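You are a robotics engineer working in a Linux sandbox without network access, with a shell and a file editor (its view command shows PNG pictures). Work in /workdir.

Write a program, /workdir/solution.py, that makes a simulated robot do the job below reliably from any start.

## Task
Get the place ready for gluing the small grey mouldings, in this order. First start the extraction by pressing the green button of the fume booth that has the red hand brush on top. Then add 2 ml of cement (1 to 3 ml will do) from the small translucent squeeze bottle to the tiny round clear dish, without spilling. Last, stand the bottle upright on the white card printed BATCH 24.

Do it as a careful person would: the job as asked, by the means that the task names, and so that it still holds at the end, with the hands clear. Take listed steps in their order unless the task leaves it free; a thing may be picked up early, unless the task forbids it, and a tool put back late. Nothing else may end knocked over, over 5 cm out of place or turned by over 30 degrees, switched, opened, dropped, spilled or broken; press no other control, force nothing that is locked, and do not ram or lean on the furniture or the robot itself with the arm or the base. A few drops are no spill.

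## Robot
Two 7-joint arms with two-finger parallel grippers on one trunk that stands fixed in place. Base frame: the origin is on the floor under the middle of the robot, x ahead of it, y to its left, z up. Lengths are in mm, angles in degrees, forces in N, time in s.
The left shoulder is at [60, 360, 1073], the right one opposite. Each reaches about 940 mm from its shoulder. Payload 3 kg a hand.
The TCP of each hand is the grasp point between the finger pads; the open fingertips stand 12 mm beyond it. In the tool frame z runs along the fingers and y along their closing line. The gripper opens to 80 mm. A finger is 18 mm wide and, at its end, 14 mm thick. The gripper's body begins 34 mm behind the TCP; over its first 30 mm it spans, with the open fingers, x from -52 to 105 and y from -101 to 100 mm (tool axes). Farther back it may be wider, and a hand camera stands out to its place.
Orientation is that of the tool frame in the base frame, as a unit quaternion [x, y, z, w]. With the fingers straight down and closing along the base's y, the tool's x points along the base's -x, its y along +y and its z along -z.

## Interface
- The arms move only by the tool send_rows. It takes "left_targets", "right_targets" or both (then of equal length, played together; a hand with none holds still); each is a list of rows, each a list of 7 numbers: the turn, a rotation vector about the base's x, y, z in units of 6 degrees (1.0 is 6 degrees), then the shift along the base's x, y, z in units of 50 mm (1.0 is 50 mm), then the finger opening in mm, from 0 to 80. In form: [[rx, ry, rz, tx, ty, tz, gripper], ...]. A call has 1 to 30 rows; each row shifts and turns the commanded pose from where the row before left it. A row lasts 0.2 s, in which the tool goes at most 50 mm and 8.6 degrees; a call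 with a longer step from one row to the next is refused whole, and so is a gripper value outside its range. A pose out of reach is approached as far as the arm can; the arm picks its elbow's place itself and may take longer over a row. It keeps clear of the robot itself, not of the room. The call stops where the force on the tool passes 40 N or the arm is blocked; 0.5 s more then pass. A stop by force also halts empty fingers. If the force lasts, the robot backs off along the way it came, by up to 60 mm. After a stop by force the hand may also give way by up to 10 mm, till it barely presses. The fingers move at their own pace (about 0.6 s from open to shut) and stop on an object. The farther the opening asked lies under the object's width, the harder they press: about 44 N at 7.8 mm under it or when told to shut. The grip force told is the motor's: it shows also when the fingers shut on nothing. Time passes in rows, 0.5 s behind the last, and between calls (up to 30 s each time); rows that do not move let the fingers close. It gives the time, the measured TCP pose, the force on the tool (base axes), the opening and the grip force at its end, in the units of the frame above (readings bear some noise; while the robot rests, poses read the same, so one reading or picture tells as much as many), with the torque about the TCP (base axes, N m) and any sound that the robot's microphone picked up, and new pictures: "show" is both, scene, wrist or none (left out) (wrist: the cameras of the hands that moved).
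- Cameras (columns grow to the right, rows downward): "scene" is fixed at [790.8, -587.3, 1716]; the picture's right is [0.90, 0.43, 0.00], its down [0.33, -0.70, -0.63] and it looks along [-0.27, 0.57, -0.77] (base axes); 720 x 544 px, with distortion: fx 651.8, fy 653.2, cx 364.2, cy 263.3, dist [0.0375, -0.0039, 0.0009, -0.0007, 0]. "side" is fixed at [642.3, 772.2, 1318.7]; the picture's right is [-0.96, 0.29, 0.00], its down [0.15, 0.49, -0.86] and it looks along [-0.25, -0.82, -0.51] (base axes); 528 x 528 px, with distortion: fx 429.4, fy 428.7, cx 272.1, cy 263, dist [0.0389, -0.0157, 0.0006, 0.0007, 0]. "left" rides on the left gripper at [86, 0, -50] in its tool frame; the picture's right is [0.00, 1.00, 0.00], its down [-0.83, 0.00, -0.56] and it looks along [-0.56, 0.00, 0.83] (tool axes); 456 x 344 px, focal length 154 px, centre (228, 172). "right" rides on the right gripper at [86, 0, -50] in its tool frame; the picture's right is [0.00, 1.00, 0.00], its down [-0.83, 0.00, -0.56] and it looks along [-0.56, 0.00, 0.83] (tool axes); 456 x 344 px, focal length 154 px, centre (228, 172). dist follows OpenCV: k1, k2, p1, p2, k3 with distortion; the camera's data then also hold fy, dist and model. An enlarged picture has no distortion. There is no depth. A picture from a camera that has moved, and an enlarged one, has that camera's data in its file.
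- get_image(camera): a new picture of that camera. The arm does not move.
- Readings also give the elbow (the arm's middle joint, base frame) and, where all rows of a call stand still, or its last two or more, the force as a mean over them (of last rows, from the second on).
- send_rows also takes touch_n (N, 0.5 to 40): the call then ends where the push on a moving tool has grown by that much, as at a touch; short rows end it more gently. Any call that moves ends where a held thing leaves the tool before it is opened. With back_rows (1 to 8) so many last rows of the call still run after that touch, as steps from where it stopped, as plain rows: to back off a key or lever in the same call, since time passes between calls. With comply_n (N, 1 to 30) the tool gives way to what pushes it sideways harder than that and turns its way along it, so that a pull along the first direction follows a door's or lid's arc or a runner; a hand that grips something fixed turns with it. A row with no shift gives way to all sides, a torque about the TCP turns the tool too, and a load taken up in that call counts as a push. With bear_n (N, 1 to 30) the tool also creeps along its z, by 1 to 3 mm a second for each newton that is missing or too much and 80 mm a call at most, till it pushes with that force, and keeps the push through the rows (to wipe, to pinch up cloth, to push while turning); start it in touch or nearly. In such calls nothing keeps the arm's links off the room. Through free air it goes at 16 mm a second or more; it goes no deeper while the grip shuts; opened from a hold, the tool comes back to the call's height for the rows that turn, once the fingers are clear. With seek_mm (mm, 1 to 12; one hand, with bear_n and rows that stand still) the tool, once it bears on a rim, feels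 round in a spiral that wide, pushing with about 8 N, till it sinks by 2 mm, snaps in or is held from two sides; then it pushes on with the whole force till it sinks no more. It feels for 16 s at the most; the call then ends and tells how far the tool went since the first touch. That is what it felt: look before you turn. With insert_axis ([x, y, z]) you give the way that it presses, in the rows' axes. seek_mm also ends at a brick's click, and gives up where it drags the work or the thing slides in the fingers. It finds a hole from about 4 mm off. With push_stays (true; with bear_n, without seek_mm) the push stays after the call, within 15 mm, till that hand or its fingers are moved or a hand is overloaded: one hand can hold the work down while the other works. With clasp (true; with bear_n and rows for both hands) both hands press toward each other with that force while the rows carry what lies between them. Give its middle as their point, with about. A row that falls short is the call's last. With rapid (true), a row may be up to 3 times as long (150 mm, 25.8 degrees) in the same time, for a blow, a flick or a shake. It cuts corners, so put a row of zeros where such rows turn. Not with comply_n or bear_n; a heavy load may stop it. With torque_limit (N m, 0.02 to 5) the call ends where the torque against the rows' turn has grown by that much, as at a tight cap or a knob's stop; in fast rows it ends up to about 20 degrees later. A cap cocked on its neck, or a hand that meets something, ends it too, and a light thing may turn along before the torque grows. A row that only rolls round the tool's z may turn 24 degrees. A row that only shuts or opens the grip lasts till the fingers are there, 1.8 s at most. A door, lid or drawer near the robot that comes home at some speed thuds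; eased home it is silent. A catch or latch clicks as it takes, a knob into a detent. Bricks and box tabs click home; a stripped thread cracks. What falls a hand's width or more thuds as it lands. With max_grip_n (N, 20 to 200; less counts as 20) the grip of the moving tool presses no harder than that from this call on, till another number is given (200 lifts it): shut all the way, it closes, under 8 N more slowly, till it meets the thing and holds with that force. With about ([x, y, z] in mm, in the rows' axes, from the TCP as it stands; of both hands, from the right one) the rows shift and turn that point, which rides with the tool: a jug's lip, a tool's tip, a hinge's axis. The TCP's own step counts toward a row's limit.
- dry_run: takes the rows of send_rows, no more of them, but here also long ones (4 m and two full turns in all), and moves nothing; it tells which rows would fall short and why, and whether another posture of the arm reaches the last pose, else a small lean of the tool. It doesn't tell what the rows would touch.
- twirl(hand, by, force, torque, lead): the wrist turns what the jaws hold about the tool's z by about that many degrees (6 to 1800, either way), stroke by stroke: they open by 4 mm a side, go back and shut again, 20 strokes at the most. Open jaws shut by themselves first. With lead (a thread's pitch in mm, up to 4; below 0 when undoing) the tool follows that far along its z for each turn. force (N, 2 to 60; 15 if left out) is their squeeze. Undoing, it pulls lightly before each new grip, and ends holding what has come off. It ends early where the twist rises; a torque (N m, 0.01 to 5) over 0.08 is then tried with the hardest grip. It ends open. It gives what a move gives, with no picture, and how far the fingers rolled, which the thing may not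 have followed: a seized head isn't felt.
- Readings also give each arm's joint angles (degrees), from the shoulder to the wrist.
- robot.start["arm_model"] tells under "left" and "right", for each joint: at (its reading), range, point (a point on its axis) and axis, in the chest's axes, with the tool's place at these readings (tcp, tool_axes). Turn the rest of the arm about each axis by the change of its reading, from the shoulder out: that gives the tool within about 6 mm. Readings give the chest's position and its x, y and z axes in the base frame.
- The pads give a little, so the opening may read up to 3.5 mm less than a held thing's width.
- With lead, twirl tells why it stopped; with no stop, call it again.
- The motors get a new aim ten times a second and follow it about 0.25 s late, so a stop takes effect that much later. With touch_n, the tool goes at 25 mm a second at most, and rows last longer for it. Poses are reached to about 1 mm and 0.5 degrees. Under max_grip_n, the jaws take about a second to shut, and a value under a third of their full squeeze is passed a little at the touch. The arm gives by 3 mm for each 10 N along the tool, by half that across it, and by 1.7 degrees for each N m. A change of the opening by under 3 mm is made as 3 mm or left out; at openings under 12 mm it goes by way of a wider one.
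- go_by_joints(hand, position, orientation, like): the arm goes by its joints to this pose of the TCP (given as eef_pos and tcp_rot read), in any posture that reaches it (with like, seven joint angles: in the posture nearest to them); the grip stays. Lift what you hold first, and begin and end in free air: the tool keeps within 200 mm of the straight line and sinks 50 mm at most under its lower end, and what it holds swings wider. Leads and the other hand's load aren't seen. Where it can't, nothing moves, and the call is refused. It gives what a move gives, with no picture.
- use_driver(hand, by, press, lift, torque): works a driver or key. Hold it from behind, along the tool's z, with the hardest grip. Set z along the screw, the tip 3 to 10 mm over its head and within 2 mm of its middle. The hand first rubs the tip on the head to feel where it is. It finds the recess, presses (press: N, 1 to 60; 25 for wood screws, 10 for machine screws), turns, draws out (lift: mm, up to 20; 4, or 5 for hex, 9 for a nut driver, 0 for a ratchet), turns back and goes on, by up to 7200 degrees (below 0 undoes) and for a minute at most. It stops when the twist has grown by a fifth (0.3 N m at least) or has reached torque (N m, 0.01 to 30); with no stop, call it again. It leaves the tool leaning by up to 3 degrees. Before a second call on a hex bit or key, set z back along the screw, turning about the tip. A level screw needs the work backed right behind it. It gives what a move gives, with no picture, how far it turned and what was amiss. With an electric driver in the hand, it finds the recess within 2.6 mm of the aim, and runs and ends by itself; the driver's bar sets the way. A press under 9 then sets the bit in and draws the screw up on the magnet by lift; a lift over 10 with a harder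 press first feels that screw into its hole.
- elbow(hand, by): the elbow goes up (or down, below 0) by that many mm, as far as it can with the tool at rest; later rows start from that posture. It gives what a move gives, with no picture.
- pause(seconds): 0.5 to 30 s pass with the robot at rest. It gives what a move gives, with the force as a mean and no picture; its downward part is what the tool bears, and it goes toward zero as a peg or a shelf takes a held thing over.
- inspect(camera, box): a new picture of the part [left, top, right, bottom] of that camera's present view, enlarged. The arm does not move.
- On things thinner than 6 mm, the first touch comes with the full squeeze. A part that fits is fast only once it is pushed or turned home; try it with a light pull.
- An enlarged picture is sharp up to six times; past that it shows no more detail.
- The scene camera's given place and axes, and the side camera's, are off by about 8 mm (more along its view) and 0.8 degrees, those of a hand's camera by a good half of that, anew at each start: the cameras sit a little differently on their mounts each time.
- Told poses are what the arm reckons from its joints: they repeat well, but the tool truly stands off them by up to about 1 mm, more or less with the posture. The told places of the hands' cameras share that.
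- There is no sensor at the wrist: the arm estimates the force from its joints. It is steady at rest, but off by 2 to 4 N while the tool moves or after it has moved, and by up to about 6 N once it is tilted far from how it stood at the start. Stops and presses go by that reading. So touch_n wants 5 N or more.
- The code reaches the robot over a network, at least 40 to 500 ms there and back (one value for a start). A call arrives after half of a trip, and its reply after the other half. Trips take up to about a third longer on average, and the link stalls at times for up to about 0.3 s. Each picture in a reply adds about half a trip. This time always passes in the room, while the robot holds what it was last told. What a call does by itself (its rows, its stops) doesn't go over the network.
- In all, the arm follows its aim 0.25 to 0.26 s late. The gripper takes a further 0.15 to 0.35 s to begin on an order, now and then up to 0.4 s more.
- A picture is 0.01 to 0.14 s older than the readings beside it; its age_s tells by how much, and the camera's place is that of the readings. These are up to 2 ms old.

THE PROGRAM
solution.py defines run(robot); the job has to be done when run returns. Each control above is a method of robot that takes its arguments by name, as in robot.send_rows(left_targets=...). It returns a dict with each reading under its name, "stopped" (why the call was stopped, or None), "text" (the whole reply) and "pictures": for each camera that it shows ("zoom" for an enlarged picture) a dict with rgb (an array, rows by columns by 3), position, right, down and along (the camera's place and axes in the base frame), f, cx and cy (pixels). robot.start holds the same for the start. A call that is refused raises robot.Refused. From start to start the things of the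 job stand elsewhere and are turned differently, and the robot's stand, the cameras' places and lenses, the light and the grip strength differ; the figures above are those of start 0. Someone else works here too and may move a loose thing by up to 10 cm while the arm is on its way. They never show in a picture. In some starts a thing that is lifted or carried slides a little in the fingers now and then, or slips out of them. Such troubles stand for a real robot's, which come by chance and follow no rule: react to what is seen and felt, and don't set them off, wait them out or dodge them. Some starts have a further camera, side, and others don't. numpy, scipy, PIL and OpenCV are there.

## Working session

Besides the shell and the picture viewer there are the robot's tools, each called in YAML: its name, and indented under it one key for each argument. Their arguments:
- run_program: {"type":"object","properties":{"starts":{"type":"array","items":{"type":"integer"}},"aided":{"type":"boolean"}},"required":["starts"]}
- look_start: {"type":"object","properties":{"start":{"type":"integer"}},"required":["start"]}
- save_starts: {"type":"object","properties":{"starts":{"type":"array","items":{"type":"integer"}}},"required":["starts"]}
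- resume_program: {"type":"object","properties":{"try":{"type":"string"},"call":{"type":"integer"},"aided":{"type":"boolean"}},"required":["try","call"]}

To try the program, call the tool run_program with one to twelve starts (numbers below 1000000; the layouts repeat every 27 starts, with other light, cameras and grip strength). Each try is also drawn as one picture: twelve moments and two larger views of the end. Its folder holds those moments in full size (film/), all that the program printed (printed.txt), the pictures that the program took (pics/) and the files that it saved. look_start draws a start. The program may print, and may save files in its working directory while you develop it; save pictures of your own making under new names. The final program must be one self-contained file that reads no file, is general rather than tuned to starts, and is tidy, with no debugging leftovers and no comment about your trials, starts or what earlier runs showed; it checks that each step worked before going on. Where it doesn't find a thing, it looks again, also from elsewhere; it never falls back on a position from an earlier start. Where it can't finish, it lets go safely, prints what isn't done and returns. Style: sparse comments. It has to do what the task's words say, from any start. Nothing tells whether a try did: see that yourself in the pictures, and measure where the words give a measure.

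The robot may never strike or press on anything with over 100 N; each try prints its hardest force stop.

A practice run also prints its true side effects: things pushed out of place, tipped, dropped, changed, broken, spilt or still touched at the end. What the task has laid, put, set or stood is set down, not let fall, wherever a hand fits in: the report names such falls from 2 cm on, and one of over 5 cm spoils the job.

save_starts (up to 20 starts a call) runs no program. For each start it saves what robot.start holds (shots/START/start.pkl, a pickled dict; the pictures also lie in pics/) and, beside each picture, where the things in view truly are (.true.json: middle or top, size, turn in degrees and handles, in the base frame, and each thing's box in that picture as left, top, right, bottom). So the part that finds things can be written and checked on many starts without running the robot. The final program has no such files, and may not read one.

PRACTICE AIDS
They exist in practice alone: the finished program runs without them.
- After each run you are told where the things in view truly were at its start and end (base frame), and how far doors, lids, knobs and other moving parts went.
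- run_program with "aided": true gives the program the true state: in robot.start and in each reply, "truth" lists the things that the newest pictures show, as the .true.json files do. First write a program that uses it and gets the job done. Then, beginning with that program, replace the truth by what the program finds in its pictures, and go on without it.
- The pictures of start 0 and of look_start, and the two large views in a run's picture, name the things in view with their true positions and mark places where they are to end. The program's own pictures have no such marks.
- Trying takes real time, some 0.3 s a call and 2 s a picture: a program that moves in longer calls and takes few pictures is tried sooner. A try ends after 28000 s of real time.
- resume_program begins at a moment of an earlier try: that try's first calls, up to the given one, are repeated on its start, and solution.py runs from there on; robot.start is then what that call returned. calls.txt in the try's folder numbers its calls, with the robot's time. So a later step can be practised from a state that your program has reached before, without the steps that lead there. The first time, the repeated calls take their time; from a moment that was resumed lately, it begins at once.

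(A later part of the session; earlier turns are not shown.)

```bash
cd /workdir; cat > tab.py <<'E'
import json,pickle,glob,sys
for s in range(40):
    d=pickle.load(open(f'shots/{s}/start.pkl','rb'))
    T={}
    for f in glob.glob(f'shots/{s}/pics/*.true.json'):
        for t in json.load(open(f))['things']:
            T.setdefault(t['name'],t)
    o=f'{s:2d} '
    for n,t in T.items():
        if n in('cone peg','plain-headed moulding') or 'beige' in n: continue
        o+=f"{n.replace('green start button of the','GB').replace('squeeze bottle of plastic cement','bot').replace('clear cement dish','dish').replace('batch card','card').replace(' fume booth','')}={[int(x) for x in t['centre']]}{t.get('yaw','') if 'card' in n else ''}{t.get('axis','')} "
    print(o, 'L',d['left_eef_pos'],'R',d['right_eef_pos'],list(d['pictures']),d['pictures']['scene']['position'])
E
python3 tab.py; python3 -c "
import scipy,cv2,numpy,PIL;print(scipy.__version__,cv2.__version__,numpy.__version__,PIL.__version__)"; python3 -c "import matplotlib"; python3 -c "import sklearn"; python3 -c "import torch"; which gcc g++
```

```text
 0 GB left=[844, -213, 898][1.0, 0.0, 0.0] bot=[516, 381, 791] dish=[544, 109, 753] card=[329, 236, 751]-166.0  L [453.8, 288.4, 1127.3] R [395.1, -613.1, 1033.8] ['scene', 'right', 'left', 'side'] [ 790.8 -587.3 1716. ]
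 1 GB left=[844, -213, 898][1.0, 0.0, 0.0] bot=[570, 122, 791] dish=[685, 395, 753] card=[362, 191, 751]153.0 red stop button of the left=[844, -219, 985][1.0, 0.0, 0.0] big blue parts bin=[639, -307, 790] fan speed knob of the left=[841, -219, 820][1.0, 0.0, 0.0]  L [489.2, 289.1, 1087.3] R [595.3, -211.1, 1089.2] ['scene', 'right', 'left', 'side'] [  -2.2  670.4 1460.5]
 2 GB left=[844, -213, 898][1.0, 0.0, 0.0] bot=[562, 254, 791] dish=[473, 316, 753] card=[364, 299, 751]97.0 red stop button of the left=[844, -219, 985][1.0, 0.0, 0.0] big blue parts bin=[639, -307, 790] black-headed moulding=[654, -55, 754] fan speed knob of the left=[841, -219, 820][1.0, 0.0, 0.0]  L [531.6, 277.9, 1058.7] R [615.7, -165.8, 1041.3] ['scene', 'right', 'left', 'side'] [ 666.2  691.9 1539.3]
 3 GB left=[894, -213, 898][1.0, 0.0, 0.0] bot=[632, 341, 791] dish=[745, 388, 753] card=[408, 274, 751]162.0 red stop button of the left=[894, -219, 985][1.0, 0.0, 0.0] big blue parts bin=[689, -307, 790] fan speed knob of the left=[891, -219, 820][1.0, 0.0, 0.0] black-headed moulding=[704, -55, 754]  L [558.2, 417.1, 1092.9] R [667.0, -199.2, 1033.3] ['scene', 'right', 'left', 'side'] [   9.8  665.2 1401.8]
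 4 GB left=[844, -163, 898][1.0, 0.0, 0.0] bot=[523, 483, 791] dish=[522, 130, 753] card=[468, 240, 751]-62.0 red stop button of the left=[844, -169, 985][1.0, 0.0, 0.0] fan speed knob of the left=[841, -169, 820][1.0, 0.0, 0.0] big blue parts bin=[639, -257, 790] black-headed moulding=[654, -5, 754]  L [462.4, 281.1, 1122.8] R [638.6, -96.1, 1134.6] ['scene', 'right', 'left', 'side'] [ 251.  -563.  1397.2]
 5 GB left=[844, -213, 898][1.0, 0.0, 0.0] bot=[568, 270, 791] dish=[638, 97, 753] card=[450, 183, 751]156.0 red stop button of the left=[844, -219, 985][1.0, 0.0, 0.0] sheet of paper with paint spots=[908, 405, 1060] big blue parts bin=[639, -307, 790] small moulding=[661, 351, 752]  L [564.9, 320.2, 1133.2] R [539.0, -165.6, 1134.2] ['scene', 'right', 'left', 'side'] [ 824.  -385.3 1628.2]
 6 GB left=[894, -363, 898][1.0, 0.0, 0.0] bot=[597, 59, 791] dish=[785, 255, 753] card=[363, 234, 751]28.0 sheet of paper with paint spots=[958, 255, 1060] square yellow-rimmed tray=[726, 463, 760]  L [618.2, 268.5, 1111.6] R [351.5, -661.9, 1092.2] ['scene', 'right', 'left', 'side'] [ 637.5 -818.1 1727.6]
 7 GB left=[411, -783, 898][0.71, -0.71, 0.0] bot=[536, -177, 791] dish=[388, -242, 753] card=[482, 11, 751]17.0 red stop button of the left=[407, -787, 985][0.71, -0.71, 0.0] black-headed moulding=[425, -548, 754]  L [476.7, -91.5, 1095.9] R [441.6, -520.0, 1108.1] ['scene', 'right', 'left', 'side'] [  -7.5 -819.9 1624.9]
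 8 GB left=[894, -263, 898][1.0, 0.0, 0.0] bot=[609, 203, 791] dish=[810, 221, 753] card=[415, 310, 751]154.0  L [527.6, 240.0, 1096.2] R [383.5, -627.6, 1137.9] ['scene', 'right', 'left', 'side'] [ 608.8 -811.6 1687.2]
 9 GB left=[794, -163, 898][1.0, 0.0, 0.0] bot=[461, 362, 791] dish=[420, 270, 753] card=[310, 366, 751]4.0 red stop button of the left=[794, -169, 985][1.0, 0.0, 0.0] small moulding=[611, 401, 752] sheet of paper with paint spots=[858, 455, 1060] big blue parts bin=[589, -257, 790] fan speed knob of the left=[791, -169, 820][1.0, 0.0, 0.0]  L [479.7, 420.8, 1092.5] R [579.5, -88.6, 1136.3] ['scene', 'right', 'left', 'side'] [ 334.9 -582.2 1514. ]
10 GB left=[894, -163, 898][1.0, 0.0, 0.0] bot=[622, 393, 791] dish=[784, 321, 753] card=[528, 222, 751]-87.0  L [468.0, 369.8, 1137.7] R [411.3, -590.0, 1082.0] ['scene', 'right', 'left', 'side'] [ 625.2 -674.7 1744.9]
11 GB left=[794, -163, 898][1.0, 0.0, 0.0] bot=[548, 447, 791] dish=[561, 377, 753] card=[331, 387, 751]129.0 red stop button of the left=[794, -169, 985][1.0, 0.0, 0.0] fan speed knob of the left=[791, -169, 820][1.0, 0.0, 0.0] black-headed moulding=[604, -5, 754] big blue parts bin=[589, -257, 790] square yellow-rimmed tray=[626, 663, 760]  L [453.2, 464.2, 1034.0] R [610.2, -71.8, 1120.7] ['scene', 'right', 'left', 'side'] [ 215.8 -954.4 1533.6]
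12 GB left=[894, -213, 898][1.0, 0.0, 0.0] bot=[593, 116, 791] dish=[677, 122, 753] card=[468, 440, 751]100.0 small moulding=[724, 333, 752]  L [593.9, 341.5, 1049.3] R [570.1, -250.0, 1121.0] ['scene', 'right', 'left', 'side'] [ 897.8  748.5 1545.2]
13 GB left=[844, -263, 898][1.0, 0.0, 0.0] bot=[596, 289, 791] dish=[507, 90, 753] card=[387, 335, 751]67.0 sheet of paper with paint spots=[908, 355, 1060]  L [589.1, 304.5, 1120.8] R [384.6, -626.4, 1063.9] ['scene', 'right', 'left', 'side'] [ 993.  -778.3 1528.6]
14 GB left=[844, -163, 898][1.0, 0.0, 0.0] bot=[585, 164, 791] dish=[649, 461, 753] card=[388, 247, 751]77.0 red stop button of the left=[844, -169, 985][1.0, 0.0, 0.0] big blue parts bin=[639, -257, 790] black-headed moulding=[654, -5, 754] fan speed knob of the left=[841, -169, 820][1.0, 0.0, 0.0]  L [454.4, 312.6, 1128.5] R [587.9, -126.1, 1113.5] ['scene', 'right', 'left', 'side'] [ 503.7  701.9 1648.9]
15 GB left=[844, -263, 898][1.0, 0.0, 0.0] bot=[520, 344, 791] dish=[732, 264, 753] card=[391, 217, 751]-21.0 sheet of paper with paint spots=[908, 355, 1060] small moulding=[661, 301, 752]  L [578.6, 286.8, 1104.3] R [392.9, -616.0, 1074.8] ['scene', 'right', 'left', 'side'] [ 774.5 -802.2 1564. ]
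16 GB left=[844, -213, 898][1.0, 0.0, 0.0] bot=[603, 337, 791] dish=[761, 370, 753] card=[447, 321, 751]-57.0 red stop button of the left=[844, -219, 985][1.0, 0.0, 0.0] fan speed knob of the left=[841, -219, 820][1.0, 0.0, 0.0] big blue parts bin=[639, -307, 790] black-headed moulding=[654, -55, 754]  L [501.2, 391.2, 1076.0] R [647.5, -144.8, 1083.8] ['scene', 'right', 'left', 'side'] [ 366.1 -614.2 1487.7]
17 GB left=[844, -213, 898][1.0, 0.0, 0.0] bot=[521, 411, 791] dish=[543, 294, 753] card=[513, 189, 751]80.0  L [560.6, 281.1, 1029.7] R [406.6, -597.1, 1056.1] ['scene', 'right', 'left', 'side'] [ 695.6 -862.3 1537.4]
18 GB left=[844, -263, 898][1.0, 0.0, 0.0] bot=[555, 85, 791] dish=[589, 212, 753] card=[321, 189, 751]64.0 red stop button of the left=[844, -269, 985][1.0, 0.0, 0.0] sheet of paper with paint spots=[908, 355, 1060] big blue parts bin=[639, -357, 790]  L [605.1, 212.2, 1112.7] R [638.6, -226.8, 1126.9] ['scene', 'right', 'left', 'side'] [ 289.1 -623.9 1591.1]
19 GB left=[894, -213, 898][1.0, 0.0, 0.0] bot=[615, 403, 791] dish=[784, 274, 753] card=[458, 172, 751]-73.0 red stop button of the left=[894, -219, 985][1.0, 0.0, 0.0] big blue parts bin=[689, -307, 790] fan speed knob of the left=[891, -219, 820][1.0, 0.0, 0.0] black-headed moulding=[704, -55, 754]  L [431.4, 305.4, 1036.1] R [624.3, -247.8, 1075.1] ['scene', 'right', 'left', 'side'] [ 568.5 1004.6 1797.6]
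20 GB left=[844, -213, 898][1.0, 0.0, 0.0] bot=[527, 436, 791] dish=[713, 93, 753] card=[300, 258, 751]168.0 red stop button of the left=[844, -219, 985][1.0, 0.0, 0.0] fan speed knob of the left=[841, -219, 820][1.0, 0.0, 0.0] black-headed moulding=[654, -55, 754] big blue parts bin=[639, -307, 790]  L [517.8, 314.6, 1094.0] R [669.9, -138.7, 1055.9] ['scene', 'right', 'left', 'side'] [ 835.6  712.1 1568. ]
21 GB left=[844, -213, 898][1.0, 0.0, 0.0] bot=[570, 308, 791] dish=[533, 406, 753] card=[308, 385, 751]-85.0 red stop button of the left=[844, -219, 985][1.0, 0.0, 0.0] sheet of paper with paint spots=[908, 405, 1060] black-headed moulding=[654, -55, 754] fan speed knob of the left=[841, -219, 820][1.0, 0.0, 0.0]  L [543.7, 393.1, 1068.4] R [637.0, -117.3, 1126.5] ['scene', 'right', 'left', 'side'] [ 401.1 -653.4 1515.3]
22 GB left=[844, -213, 898][1.0, 0.0, 0.0] bot=[597, 381, 791] dish=[704, 92, 753] card=[325, 336, 751]35.0  L [475.8, 323.1, 1102.3] R [399.8, -607.2, 1096.2] ['scene', 'right', 'left', 'side'] [ 810.6 -742.2 1656.7]
23 GB left=[894, -213, 898][1.0, 0.0, 0.0] bot=[550, 242, 791] dish=[753, 345, 753] card=[492, 436, 751]-118.0 black-headed moulding=[668, 33, 754]  L [486.5, 273.4, 1063.4] R [411.8, -589.0, 1070.4] ['scene', 'right', 'left', 'side'] [ 789.1  673.2 1675.9]
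24 GB left=[894, -163, 898][1.0, 0.0, 0.0] bot=[665, 434, 791] dish=[771, 317, 753] card=[445, 314, 751]82.0 red stop button of the left=[894, -169, 985][1.0, 0.0, 0.0]  L [477.3, 296.6, 1066.7] R [578.0, -87.3, 1133.2] ['scene', 'right', 'left', 'side'] [ 558.8  870.5 1418.7]
25 GB left=[844, -263, 898][1.0, 0.0, 0.0] bot=[552, 236, 791] dish=[734, 201, 753] card=[377, 284, 751]38.0 red stop button of the left=[844, -269, 985][1.0, 0.0, 0.0] big blue parts bin=[639, -357, 790] fan speed knob of the left=[841, -269, 820][1.0, 0.0, 0.0] small moulding=[674, 283, 752]  L [542.5, 308.0, 1033.3] R [624.9, -290.0, 1032.7] ['scene', 'right', 'left', 'side'] [ 629.3 1090.  1607.6]
26 GB left=[894, -263, 898][1.0, 0.0, 0.0] bot=[653, 319, 791] dish=[605, 19, 753] card=[460, 386, 751]130.0 red stop button of the left=[894, -269, 985][1.0, 0.0, 0.0] big blue parts bin=[689, -357, 790] black-headed moulding=[704, -105, 754]  L [480.1, 258.2, 1066.5] R [625.1, -210.3, 1094.6] ['scene', 'right', 'left', 'side'] [ 665.9  626.4 1696.3]
27 GB left=[844, -213, 898][1.0, 0.0, 0.0] bot=[516, 381, 791] dish=[544, 109, 753] card=[329, 236, 751]-166.0 sheet of paper with paint spots=[908, 405, 1060]  L [582.1, 256.9, 1125.1] R [395.2, -613.4, 1028.6] ['scene', 'right', 'left', 'side'] [ 681.  -907.6 1432.6]
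28 GB left=[844, -213, 898][1.0, 0.0, 0.0] bot=[570, 122, 791] dish=[685, 395, 753] card=[362, 191, 751]154.0 red stop button of the left=[844, -219, 985][1.0, 0.0, 0.0]  L [539.9, 286.4, 1069.8] R [573.1, -156.0, 1093.4] ['scene', 'right', 'left', 'side'] [ 749.   766.6 1495.7]
29 GB left=[844, -213, 898][1.0, 0.0, 0.0] bot=[562, 254, 791] dish=[473, 316, 753] card=[364, 299, 751]97.0  L [452.6, 295.2, 1104.2] R [406.8, -596.8, 1119.3] ['scene', 'right', 'left', 'side'] [ 867.7  658.  1422.1]
30 GB left=[894, -213, 898][1.0, 0.0, 0.0] bot=[632, 341, 791] dish=[745, 388, 753] card=[408, 274, 751]162.0 red stop button of the left=[894, -219, 985][1.0, 0.0, 0.0] black-headed moulding=[649, -5, 754] big blue parts bin=[689, -307, 790]  L [516.1, 404.8, 1131.8] R [583.0, -106.8, 1128.4] ['scene', 'right', 'left', 'side'] [ 211.8 -627.1 1429.9]
31 GB left=[844, -163, 898][1.0, 0.0, 0.0] bot=[523, 483, 791] dish=[522, 130, 753] card=[468, 240, 751]-62.0  L [496.2, 331.9, 1100.2] R [412.3, -588.8, 1061.2] ['scene', 'right', 'left', 'side'] [  979.9 -1120.5  1650.9]
32 GB left=[844, -213, 898][1.0, 0.0, 0.0] bot=[568, 270, 791] dish=[638, 97, 753] card=[450, 183, 751]156.0  L [562.8, 216.9, 1067.4] R [378.1, -634.1, 1043.1] ['scene', 'right', 'left', 'side'] [ 828.5 -775.  1593.6]
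33 GB left=[894, -363, 898][1.0, 0.0, 0.0] bot=[597, 59, 791] dish=[785, 255, 753] card=[363, 234, 751]28.0 sheet of paper with paint spots=[958, 255, 1060] plate moulding=[844, 167, 752]  L [639.3, 224.5, 1086.3] R [351.2, -662.2, 1054.6] ['scene', 'right', 'left', 'side'] [ 927.8 -719.5 1697.3]
34 GB left=[411, -783, 898][0.71, -0.71, 0.0] bot=[536, -177, 791] dish=[387, -242, 753] card=[482, 11, 751]16.0 black-headed moulding=[385, -462, 754] red stop button of the left=[407, -787, 985][0.71, -0.71, 0.0]  L [571.3, -37.6, 1059.6] R [397.5, -462.0, 1092.6] ['scene', 'right', 'left', 'side'] [-127.7 -689.6 1637.4]
35 GB left=[894, -263, 898][1.0, 0.0, 0.0] bot=[609, 203, 791] dish=[810, 221, 753] card=[415, 310, 751]154.0  L [491.9, 255.5, 1061.1] R [383.8, -627.4, 1054.1] ['scene', 'right', 'left', 'side'] [ 736.4  589.7 1628.3]
36 GB left=[794, -163, 898][1.0, 0.0, 0.0] bot=[461, 362, 791] dish=[420, 270, 753] card=[310, 366, 751]4.0 red stop button of the left=[794, -169, 985][1.0, 0.0, 0.0] sheet of paper with paint spots=[858, 455, 1060] big blue parts bin=[589, -257, 790]  L [558.0, 376.0, 1074.7] R [524.3, -112.7, 1086.6] ['scene', 'right', 'left', 'side'] [ 144.5 -630.4 1374.7]
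37 GB left=[894, -163, 898][1.0, 0.0, 0.0] bot=[622, 393, 791] dish=[784, 321, 753] card=[528, 222, 751]-87.0  L [496.1, 335.9, 1123.5] R [411.5, -589.6, 1095.3] ['scene', 'right', 'left', 'side'] [ 279.1 -683.9 1680.3]
38 GB left=[794, -163, 898][1.0, 0.0, 0.0] bot=[548, 447, 791] dish=[561, 377, 753] card=[331, 387, 751]129.0 sheet of paper with paint spots=[858, 455, 1060]  L [525.5, 388.8, 1052.7] R [438.4, -542.1, 1080.4] ['scene', 'right', 'left', 'side'] [ 427.6 -953.4 1947.6]
39 GB left=[894, -213, 898][1.0, 0.0, 0.0] bot=[593, 116, 791] dish=[677, 122, 753] card=[468, 440, 751]100.0  L [523.2, 307.8, 1031.7] R [387.7, -622.4, 1030.3] ['scene', 'right', 'left', 'side'] [ 932.6  584.9 1696.9]
1.16.1 4.12.0 2.3.5 12.3.0Traceback (most recent call last):
  File "<string>", line 1, in <module>
    import matplotlib
ModuleNotFoundError: No module named 'matplotlib'
Traceback (most recent call last):
  File "<string>", line 1, in <module>
    import sklearn
ModuleNotFoundError: No module named 'sklearn'
Traceback (most recent call last):
  File "<string>", line 1, in <module>
    import torch
ModuleNotFoundError: No module named 'torch'
which: no gcc in (/usr/local/sbin:/usr/local/bin:/usr/sbin:/usr/bin:/sbin:/bin)
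which: no g++ in (/usr/local/sbin:/usr/local/bin:/usr/sbin:/usr/bin:/sbin:/bin)
```

```bash
cd /workdir; mkdir -p view; cat > mont.py <<'E'
import pickle,cv2,numpy as np,sys
def mont(ims,cols,w=None):
    if w: ims=[cv2.resize(i,(w,int(i.shape[0]*w/i.shape[1])),interpolation=cv2.INTER_AREA if w<i.shape[1] else cv2.INTER_CUBIC) for i in ims]
    H=max(i.shape[0] for i in ims);W=max(i.shape[1] for i in ims)
    rows=(len(ims)+cols-1)//cols
    o=np.zeros((rows*H,cols*W,3),np.uint8)
    for k,i in enumerate(ims): o[k//cols*H:k//cols*H+i.shape[0],k%cols*W:k%cols*W+i.shape[1]]=i
    return o
if __name__=='__main__':
    cam=sys.argv[1]; ss=[int(x) for x in sys.argv[3:]]
    ims=[]
    for s in ss:
        d=pickle.load(open(f'shots/{s}/start.pkl','rb'))
        im=d['pictures'][cam]['rgb'][...,::-1].copy()
        cv2.putText(im,str(s),(5,25),0,0.9,(0,0,255),2); ims.append(im)
    cv2.imwrite(sys.argv[2],mont(ims,3 if len(ims)>4 else 2))
E
python3 mont.py scene view/a.png 0 1 2 3 4 5; python3 mont.py scene view/b.png 6 7 9 11 19 34; python3 mont.py side view/c.png 1 2 3 4 5 7
```

```text
(no output)
```

View /workdir/view/a.png

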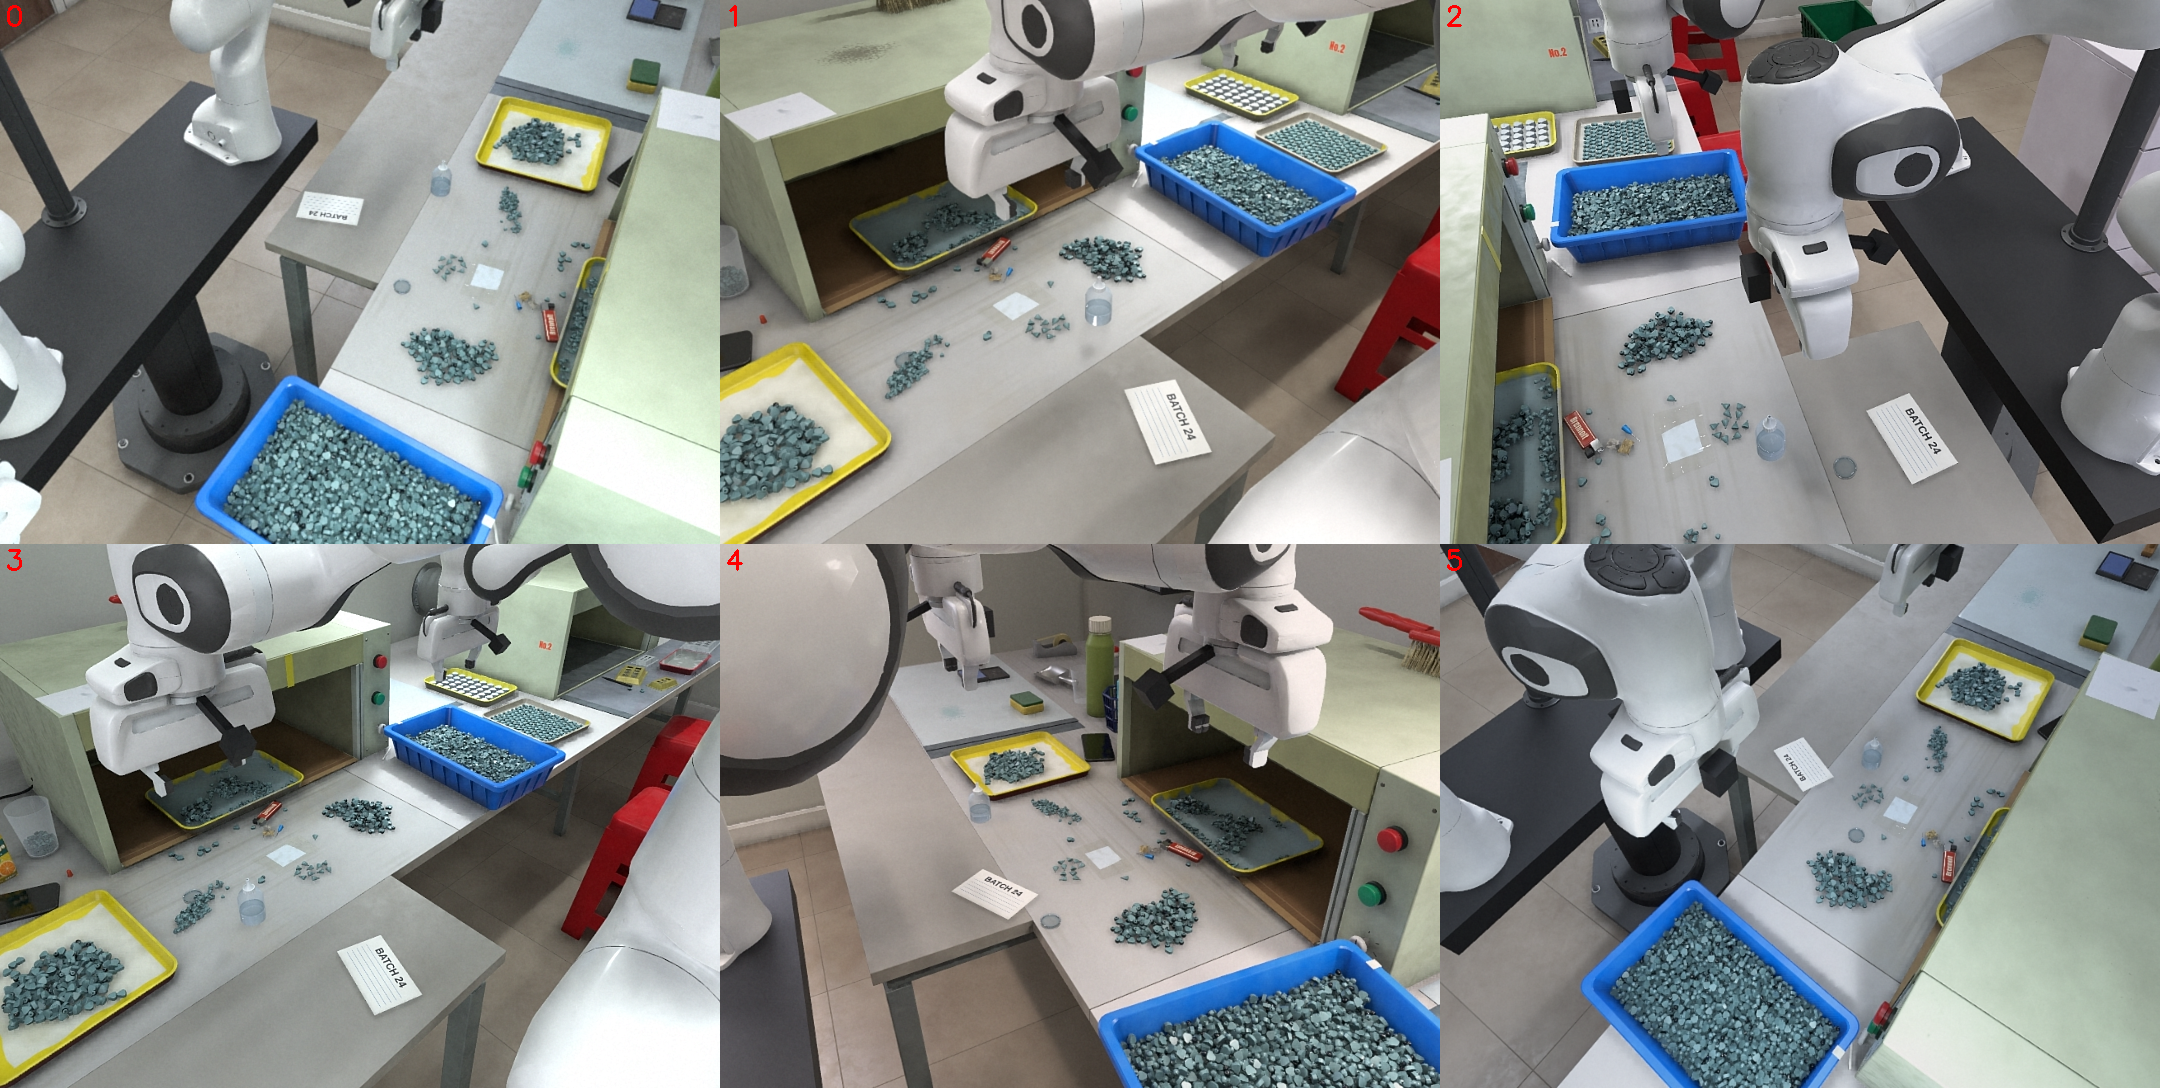

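View /workdir/view/b.png

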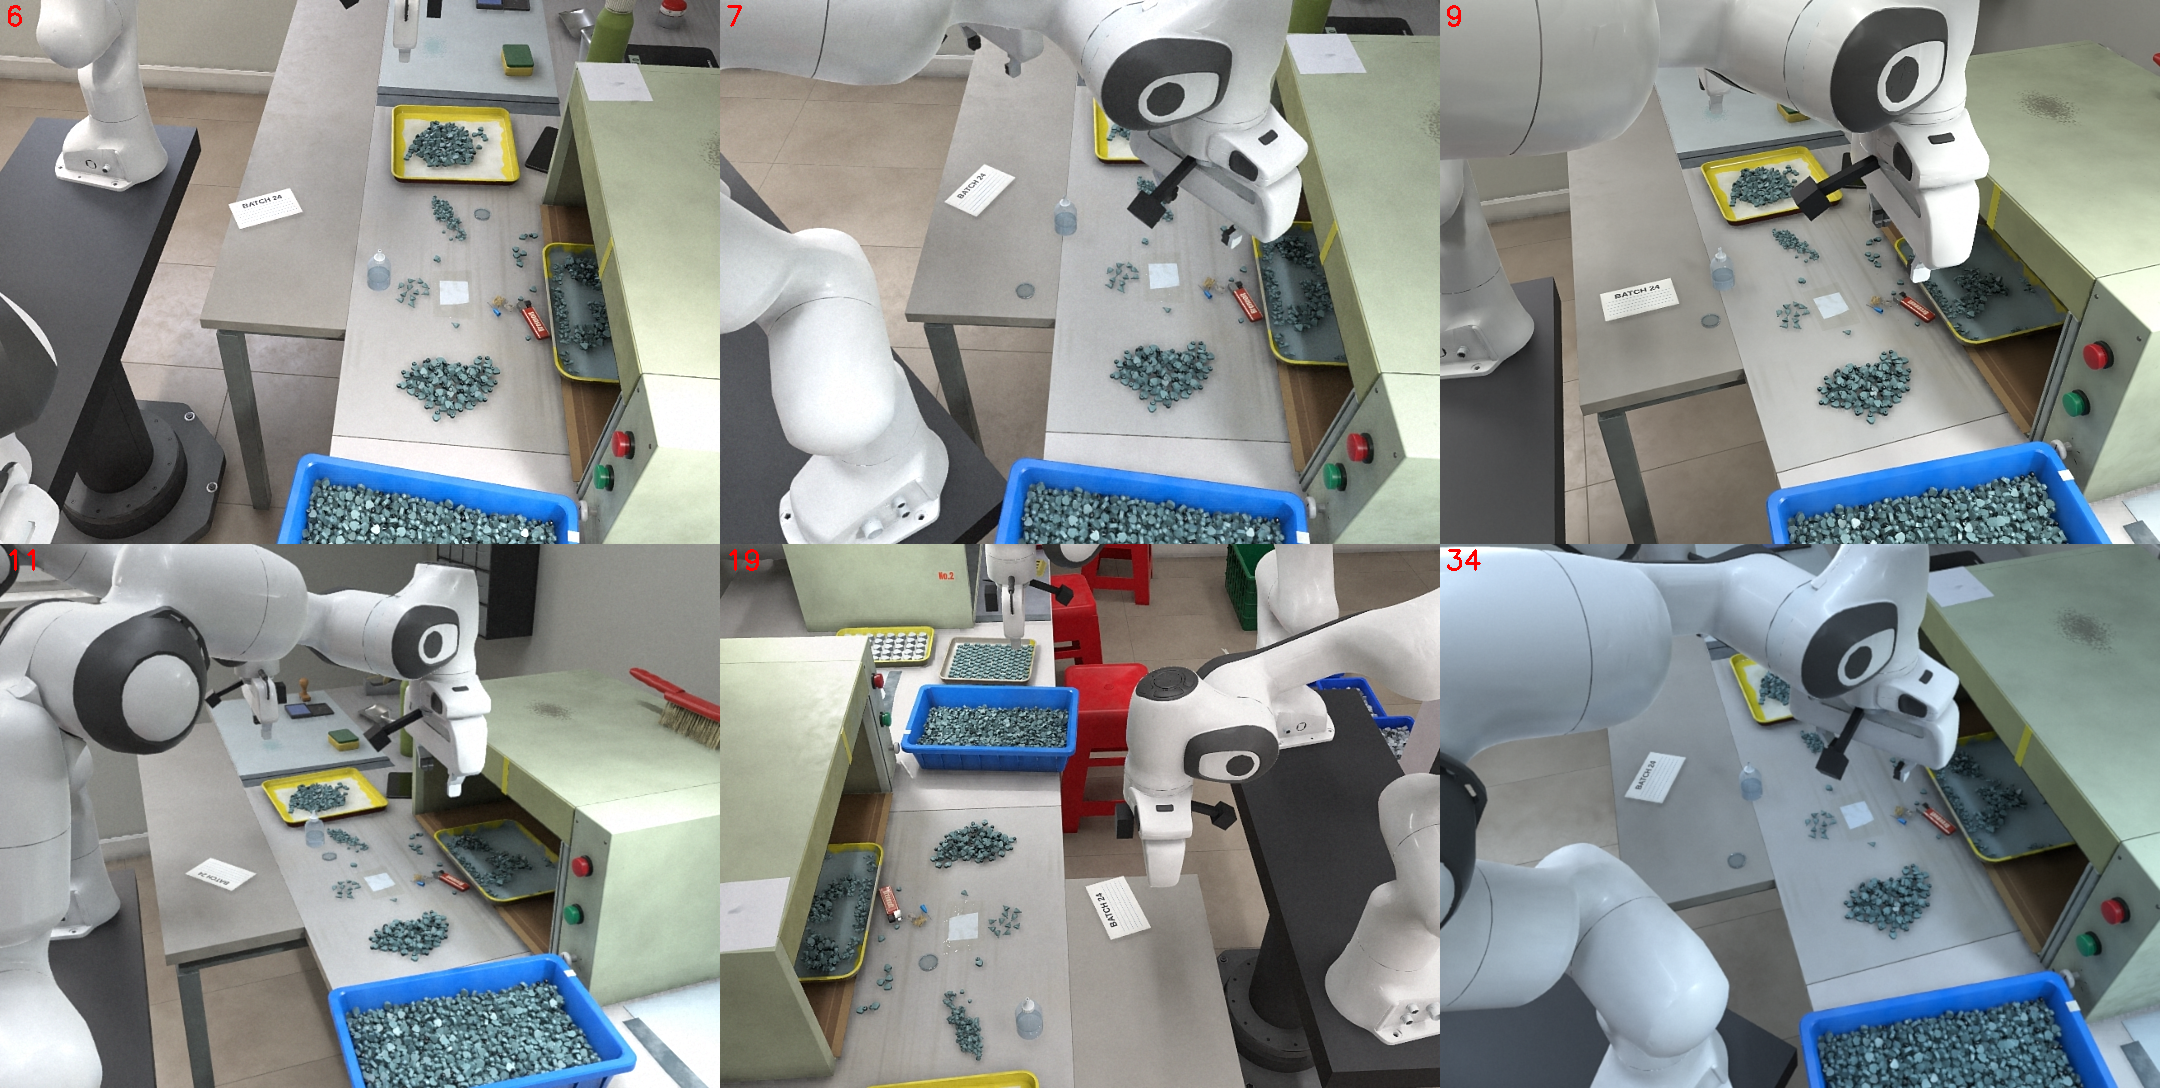

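View /workdir/view/c.png

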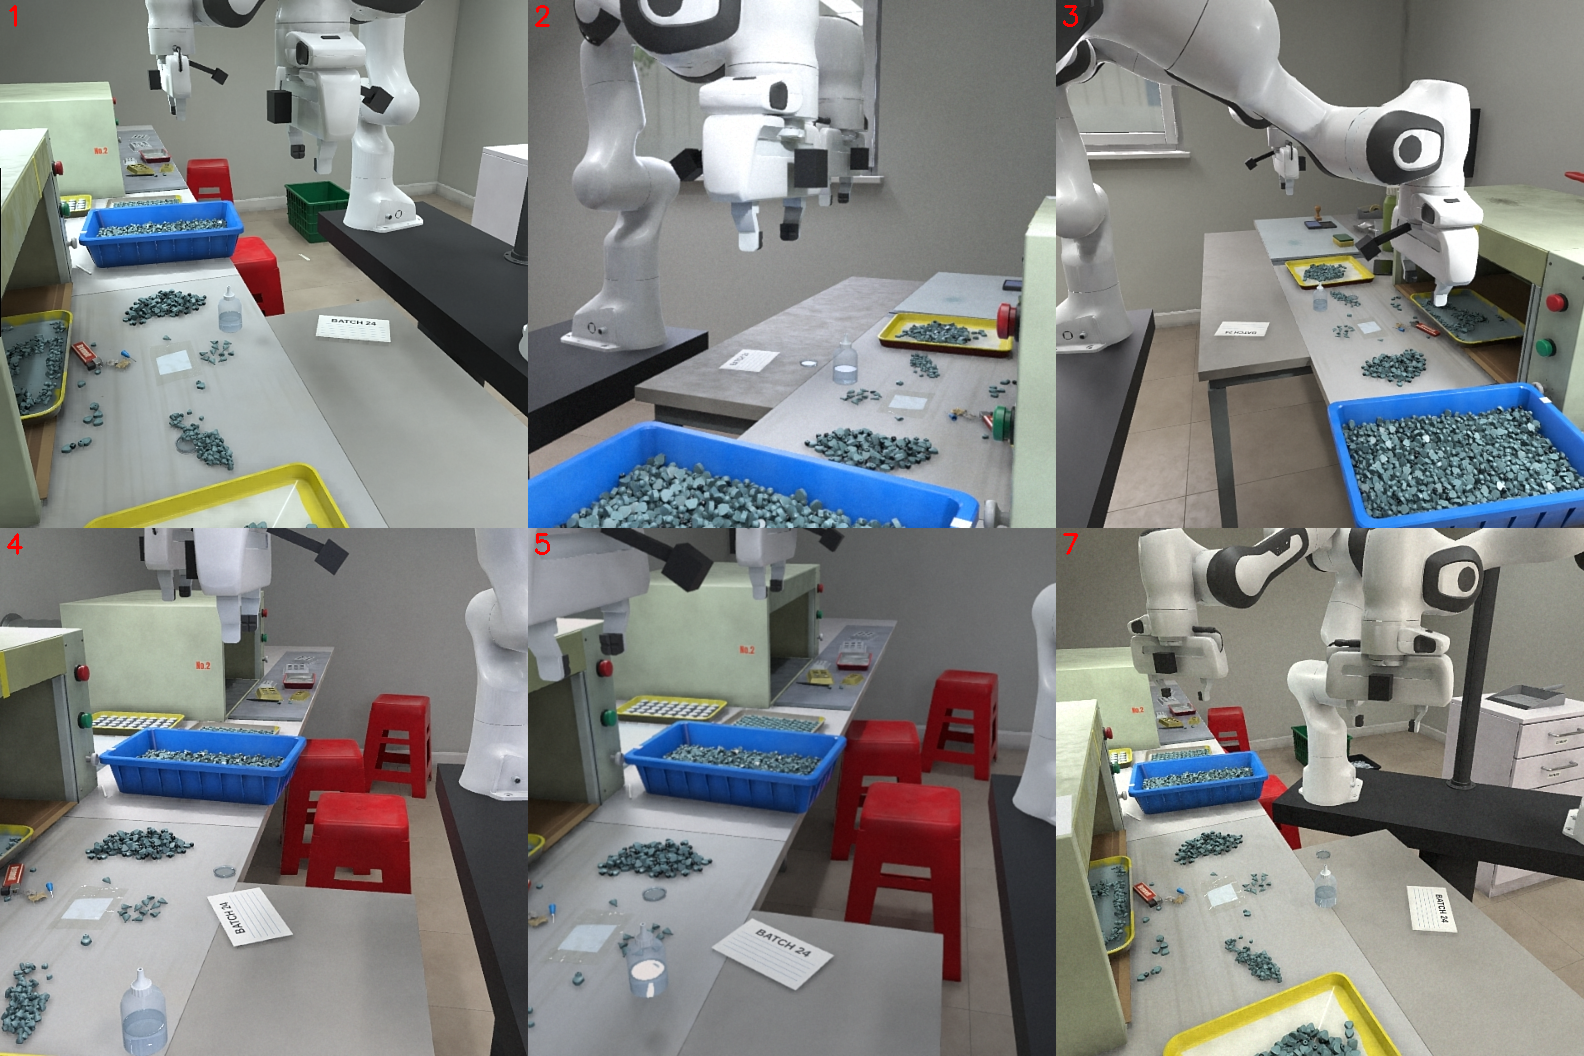

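```bash
cd /workdir; cat > lib0.py <<'E'
import numpy as np, cv2, pickle, json
from scipy.spatial.transform import Rotation as Rot
np.set_printoptions(precision=1,suppress=True,linewidth=200)
def unit(v):
    v=np.asarray(v,float); return v/np.linalg.norm(v)
def proj(c,P):
    d=np.asarray(P,float)-c['position']
    z=d@c['along']; x=d@c['right']/z; y=d@c['down']/z
    if c.get('dist') is not None:
        k1,k2,p1,p2,k3=c['dist']; r=x*x+y*y; g=1+k1*r+k2*r*r+k3*r**3
        x,y=x*g+2*p1*x*y+p2*(r+2*x*x), y*g+p1*(r+2*y*y)+2*p2*x*y
    return np.stack([c['cx']+c['f']*x,c['cy']+c.get('fy',c['f'])*y],-1)
def toolR(yaw,pitch,roll=0):
    # pitch 0: fingers down; yaw: heading of fingers; camera behind at roll 0
    R0=np.diag([-1.,1,-1])
    return (Rot.from_euler('z',yaw,degrees=True)*Rot.from_euler('y',-pitch,degrees=True)).as_matrix()@R0@Rot.from_euler('z',roll,degrees=True).as_matrix()
class B:
    def __init__(s,robot):
        s.r=robot; s.st=robot.start; s.grip={h:min(80,s.st[h+'_opening']) for h in('left','right')}; s.n=0
        s.truth=robot.start.get('truth')
    def upd(s,o):
        if 'left_eef_pos' in o: s.st=o
        if o.get('truth'): s.truth=o['truth']
        return o
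    def thing(s,n):
        T=s.truth['things'] if isinstance(s.truth,dict) else s.truth
        for t in T:
            if n in t['name']: return t
    def pose(s,h): return np.array(s.st[h+'_eef_pos']),Rot.from_quat(s.st[h+'_tcp_rot']).as_matrix()
    def rows(s,h,p,R=None,grip=None,v=40,w=7):
        p0,R0=s.pose(h)
        if R is None: R=R0
        if p is None: p=p0
        if grip is not None: s.grip[h]=grip
        rv=np.degrees(Rot.from_matrix(R@R0.T).as_rotvec()); d=np.array(p)-p0
        n=max(1,int(np.ceil(max(np.linalg.norm(d)/v,np.linalg.norm(rv)/w))))
        return [[*(rv/n/6),*(d/n/50),s.grip[h]]]*n
    def move(s,h,p=None,R=None,grip=None,v=40,w=7,**k):
        rows=s.rows(h,p,R,grip,v,w)
        for i in range(0,len(rows),30):
            o=s.upd(s.r.send_rows(**{h+'_targets':[[float(x) for x in r] for r in rows[i:i+30]]},**k))
            if o['stopped']: print('STOP',o['stopped']); break
        s.show(h); return o
    def show(s,h):
        o=s.st; print('t',o['time'],h,o[h+'_eef_pos'],o[h+'_tcp_rot'],'F',o[h+'_force'],'op',o[h+'_opening'],'gf',o[h+'_grip_force'],'q',o[h+'_joint angles'])
    def hold(s,h,grip,n=4,**k):
        s.grip[h]=grip
        o=s.upd(s.r.send_rows(**{h+'_targets':[[0,0,0,0,0,0,grip]]*n},**k)); s.show(h); return o
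    def save(s,name,pic):
        pickle.dump({'pic':pic,'st':{k:v for k,v in s.st.items() if k!='pictures'},'truth':s.truth},open(name+'.pkl','wb'))
    def img(s,cam,name=None):
        o=s.upd(s.r.get_image(camera=cam)); p=o['pictures'][cam]
        if name: s.save(name,p)
        return p
    def zoom(s,cam,box,name=None):
        o=s.upd(s.r.inspect(camera=cam,box=[int(x) for x in box])); p=o['pictures']['zoom']
        if name: s.save(name,p)
        return p
    def zoom_at(s,cam,c,P,half,name=None):
        u,v=proj(c,P); H,W=c['rgb'].shape[:2]
        u=np.clip(u,half,W-half); v=np.clip(v,half,H-half)
        return s.zoom(cam,[u-half,v-half,u+half,v+half],name)
E
cat > e1.py <<'E'
def run(robot):
    b=B(robot); P=robot.start['pictures']
    print(type(b.truth), b.thing('bottle'), b.thing('dish'))
    bot=np.array(b.thing('bottle')['centre']); dish=np.array(b.thing('dish')['centre'])
    z=b.zoom_at('side',P['side'],bot,40,'bot_side'); print({k:(v if k!='rgb' else v.shape) for k,v in z.items()}); print(b.st['text'])
    b.zoom_at('scene',P['scene'],bot,40,'bot_scene')
    b.zoom_at('scene',P['scene'],dish,25,'dish_scene')
    b.zoom_at('side',P['side'],b.pose('right')[0]+[0,0,60],110,'hand_side')
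    b.zoom_at('left',P['left'],bot,38,'bot_left')
    z=b.zoom('left',[0,0,456,344],'full_left'); print({k:(v if k!='rgb' else v.shape) for k,v in z.items()})
    z=b.zoom('left',[100,100,300,150],'wide_left'); print({k:(v if k!='rgb' else v.shape) for k,v in z.items()})
    z=b.zoom('left',[100,100,120,120],'small_left'); print({k:(v if k!='rgb' else v.shape) for k,v in z.items()})
    o=robot.dry_run(left_targets=b.rows('left',bot+[0,0,100],toolR(0,60,180)@np.eye(3),v=4000,w=60)); print(o['text']); print(o.keys())
    o=robot.dry_run(left_targets=b.rows('left',bot+[0,0,100],toolR(-90,60,180)@np.eye(3),v=4000,w=60)); print(o['text'])
E
cat lib0.py e1.py > solution.py
```

```text
(no output)
```

run_program:
  starts: [2]
  aided: true

```text
start 2: the program ran to its end; ended at 2 s after 10 calls; force stops 0; side effects: none; picture: runs/004_start2/film.png
truly, at the start (base frame, mm): green start button of the left fume booth middle [844.0, -213.0, 898.0], slid to -0.0 (shut 0.0, open 4.0); squeeze bottle of plastic cement middle [562.0, 254.0, 791.0], turned 67.0 degrees; clear cement dish middle [473.0, 316.0, 753.0], turned -9.0 degrees; batch card middle [364.0, 299.0, 751.0], turned 97.0 degrees; red stop button of the left fume booth middle [844.0, -219.0, 985.0], slid to -0.0 (shut 0.0, open 4.0); big blue parts bin middle [639.0, -307.0, 790.0], turned -95.0 degrees; black-headed moulding middle [654.0, -55.0, 754.0], turned 80.0 degrees; black-headed moulding middle [642.0, -37.0, 754.0], turned -130.0 degrees; black-headed moulding middle [677.0, -48.0, 754.0], turned -80.0 degrees; cone peg middle [586.0, 204.0, 752.0], turned 150.0 degrees; cone peg middle [606.0, 220.0, 752.0], turned -70.0 degrees; fan speed knob of the left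 fume booth middle [841.0, -219.0, 820.0], turned to 0.0 degrees (shut 0.0, open 120.0); cone peg middle [602.0, 201.0, 752.0], turned 160.0 degrees; black-headed moulding middle [628.0, -21.0, 754.0], turned 170.0 degrees; cone peg middle [620.0, 221.0, 752.0], turned 10.0 degrees; black-headed moulding middle [688.0, -37.0, 754.0], turned -60.0 degrees
truly, at the end (base frame, mm): green start button of the left fume booth middle [844.0, -213.0, 898.0], slid to -0.0 (shut 0.0, open 4.0); squeeze bottle of plastic cement middle [562.0, 254.0, 791.0], turned 67.0 degrees; clear cement dish middle [473.0, 316.0, 753.0], turned -9.0 degrees; batch card middle [364.0, 299.0, 751.0], turned 97.0 degrees; red stop button of the left fume booth middle [844.0, -219.0, 985.0], slid to -0.0 (shut 0.0, open 4.0); big blue parts bin middle [639.0, -307.0, 790.0], turned -95.0 degrees; black-headed moulding middle [654.0, -55.0, 754.0], turned 80.0 degrees; black-headed moulding middle [642.0, -37.0, 754.0], turned -130.0 degrees; black-headed moulding middle [677.0, -48.0, 754.0], turned -80.0 degrees; cone peg middle [586.0, 204.0, 752.0], turned 150.0 degrees; cone peg middle [606.0, 220.0, 752.0], turned -70.0 degrees; fan speed knob of the left fume booth middle [841.0, -219.0, 820.0], turned to 0.0 degrees (shut 0.0, open 120.0); black-headed moulding middle [628.0, -21.0, 754.0], turned 170.0 degrees; cone peg middle [602.0, 201.0, 752.0], turned 160.0 degrees; black-headed moulding middle [688.0, -37.0, 754.0], turned -60.0 degrees; cone peg middle [620.0, 221.0, 752.0], turned 10.0 degrees
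truly, parts that move: green start button of the left fume booth slides from 0 (shut) to 4 (open) mm: -0 at the start, -0 to -0 on the way, -0 at the end; red stop button of the left fume booth slides from 0 (shut) to 4 (open) mm: -0 at the start, -0 to -0 on the way, -0 at the end; fan speed knob of the left fume booth turns from 0 (shut) to 120 (open) degrees: 0 at the start, 0 to 0 on the way, 0 at the end
<class 'list'> {'name': 'squeeze bottle of plastic cement', 'centre': [562.0, 254.0, 791.0], 'size': [42.0, 42.0, 83.0], 'yaw': 67.0, 'tilt': 0, 'foot_top_z': [750.0, 833.0]} {'name': 'clear cement dish', 'centre': [473.0, 316.0, 753.0], 'size': [34.0, 34.0, 7.0], 'yaw': -9.0, 'tilt': 0, 'foot_top_z': [750.0, 757.0]}
{'position': array([ 866.6, -738.9, 1097.4]), 'right': array([0.9, 0.4, 0. ]), 'down': array([ 0.1, -0.1, -1. ]), 'along': array([-0.4,  0.9, -0.1]), 'f': 4240.3, 'cx': -58.5, 'cy': -356.5, 'age_s': 0.077, 'rgb': (528, 528, 3)}
time: 0.0
left_eef_pos: [531.6, 277.9, 1058.7]
left_tcp_rot: [0.0, 1.0, 0.0, 0.0]
left_force: [0.0, 0.0, 0.0]
left_torque: [0.0, 0.0, 0.0]
left_opening: 79.9
left_grip_force: 0.0
left_joint angles: [4.5, -11.0, 5.1, 132.9, 1.2, 58.0, 9.0]
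left_elbow: [80.1, 351.1, 1399.0]
right_eef_pos: [615.7, -165.8, 1041.3]
right_tcp_rot: [0.0, 1.0, 0.0, 0.0]
right_force: [0.0, 0.0, 0.0]
right_torque: [0.0, 0.0, 0.0]
right_opening: 79.9
right_grip_force: 0.1
right_joint angles: [14.6, 8.6, 4.8, 112.2, -0.8, 59.3, 19.9]
right_elbow: [182.0, -321.0, 1372.9]
chest position: [-0.0, -0.1, 1073.0]
chest axes: [[1.0, -0.0002, 0.0], [0.0002, 1.0, 0.0], [0.0, 0.0, 1.0]]
{'position': array([ 445.2,  277.8, 1109.6]), 'right': array([-0.,  1., -0.]), 'down': array([0.8, 0. , 0.6]), 'along': array([ 0.6, -0. , -0.8]), 'f': 154.5, 'cx': 228.0, 'cy': 172.0, 'age_s': 0.032, 'rgb': (344, 456, 3)}
{'position': array([ 445.2,  277.8, 1109.6]), 'right': array([-0.,  1., -0.]), 'down': array([0.8, 0. , 0.6]), 'along': array([ 0.6, -0. , -0.8]), 'f': 352.3, 'cx': 291.8, 'cy': 279.2, 'age_s': 0.038, 'rgb': (344, 456, 3)}
{'position': array([ 445.2,  277.8, 1109.6]), 'right': array([-0.,  1., -0.]), 'down': array([0.8, 0. , 0.6]), 'along': array([ 0.6, -0. , -0.8]), 'f': 2472.0, 'cx': 2116.0, 'cy': 1164.0, 'age_s': 0.048, 'rgb': (344, 456, 3)}
every row is in reach
dict_keys(['stopped', 'text', 'every row is in reach', 'truth', 'pictures'])
every row is in reach
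```

```bash
cd /workdir; ls runs/004_start2 runs/004_start2/pics runs/004_start2/film; cat runs/004_start2/calls.txt; cat > mp.py <<'E'
import sys,cv2,glob
from mont import mont
out,cols,w=sys.argv[1],int(sys.argv[2]),int(sys.argv[3])
cv2.imwrite(out,mont([cv2.imread(f) for f in sys.argv[4:]],cols,w or None))
E
python3 mp.py view/a.png 3 0 $(ls runs/004_start2/pics/*zoom*.png | head -5)
```

```text
runs/004_start2:
bot_left.pkl
bot_scene.pkl
bot_side.pkl
calls.txt
dish_scene.pkl
film
film.png
full_left.pkl
hand_side.pkl
pics
printed.txt
small_left.pkl
solution.py
wide_left.pkl

runs/004_start2/film:
00_0s.png
01_0s.png
02_0s.png
03_0s.png
04_0s.png
05_0s.png
06_2s.png
07_2s.png
08_2s.png
09_2s.png
10_2s.png
11_2s.png

runs/004_start2/pics:
000_left.json
000_left.png
000_right.json
000_right.png
000_scene.json
000_scene.png
000_side.json
000_side.png
001_zoom.json
001_zoom.png
002_zoom.json
002_zoom.png
003_zoom.json
003_zoom.png
004_zoom.json
004_zoom.png
005_zoom.json
005_zoom.png
006_zoom.json
006_zoom.png
007_zoom.json
007_zoom.png
008_zoom.json
008_zoom.png
1 0.1 s inspect
2 0.4 s inspect
3 0.7 s inspect
4 1.0 s inspect
5 1.2 s inspect
6 1.4 s inspect
7 1.7 s inspect
8 1.9 s inspect
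9 2.1 s dry_run
10 2.2 s dry_run
```

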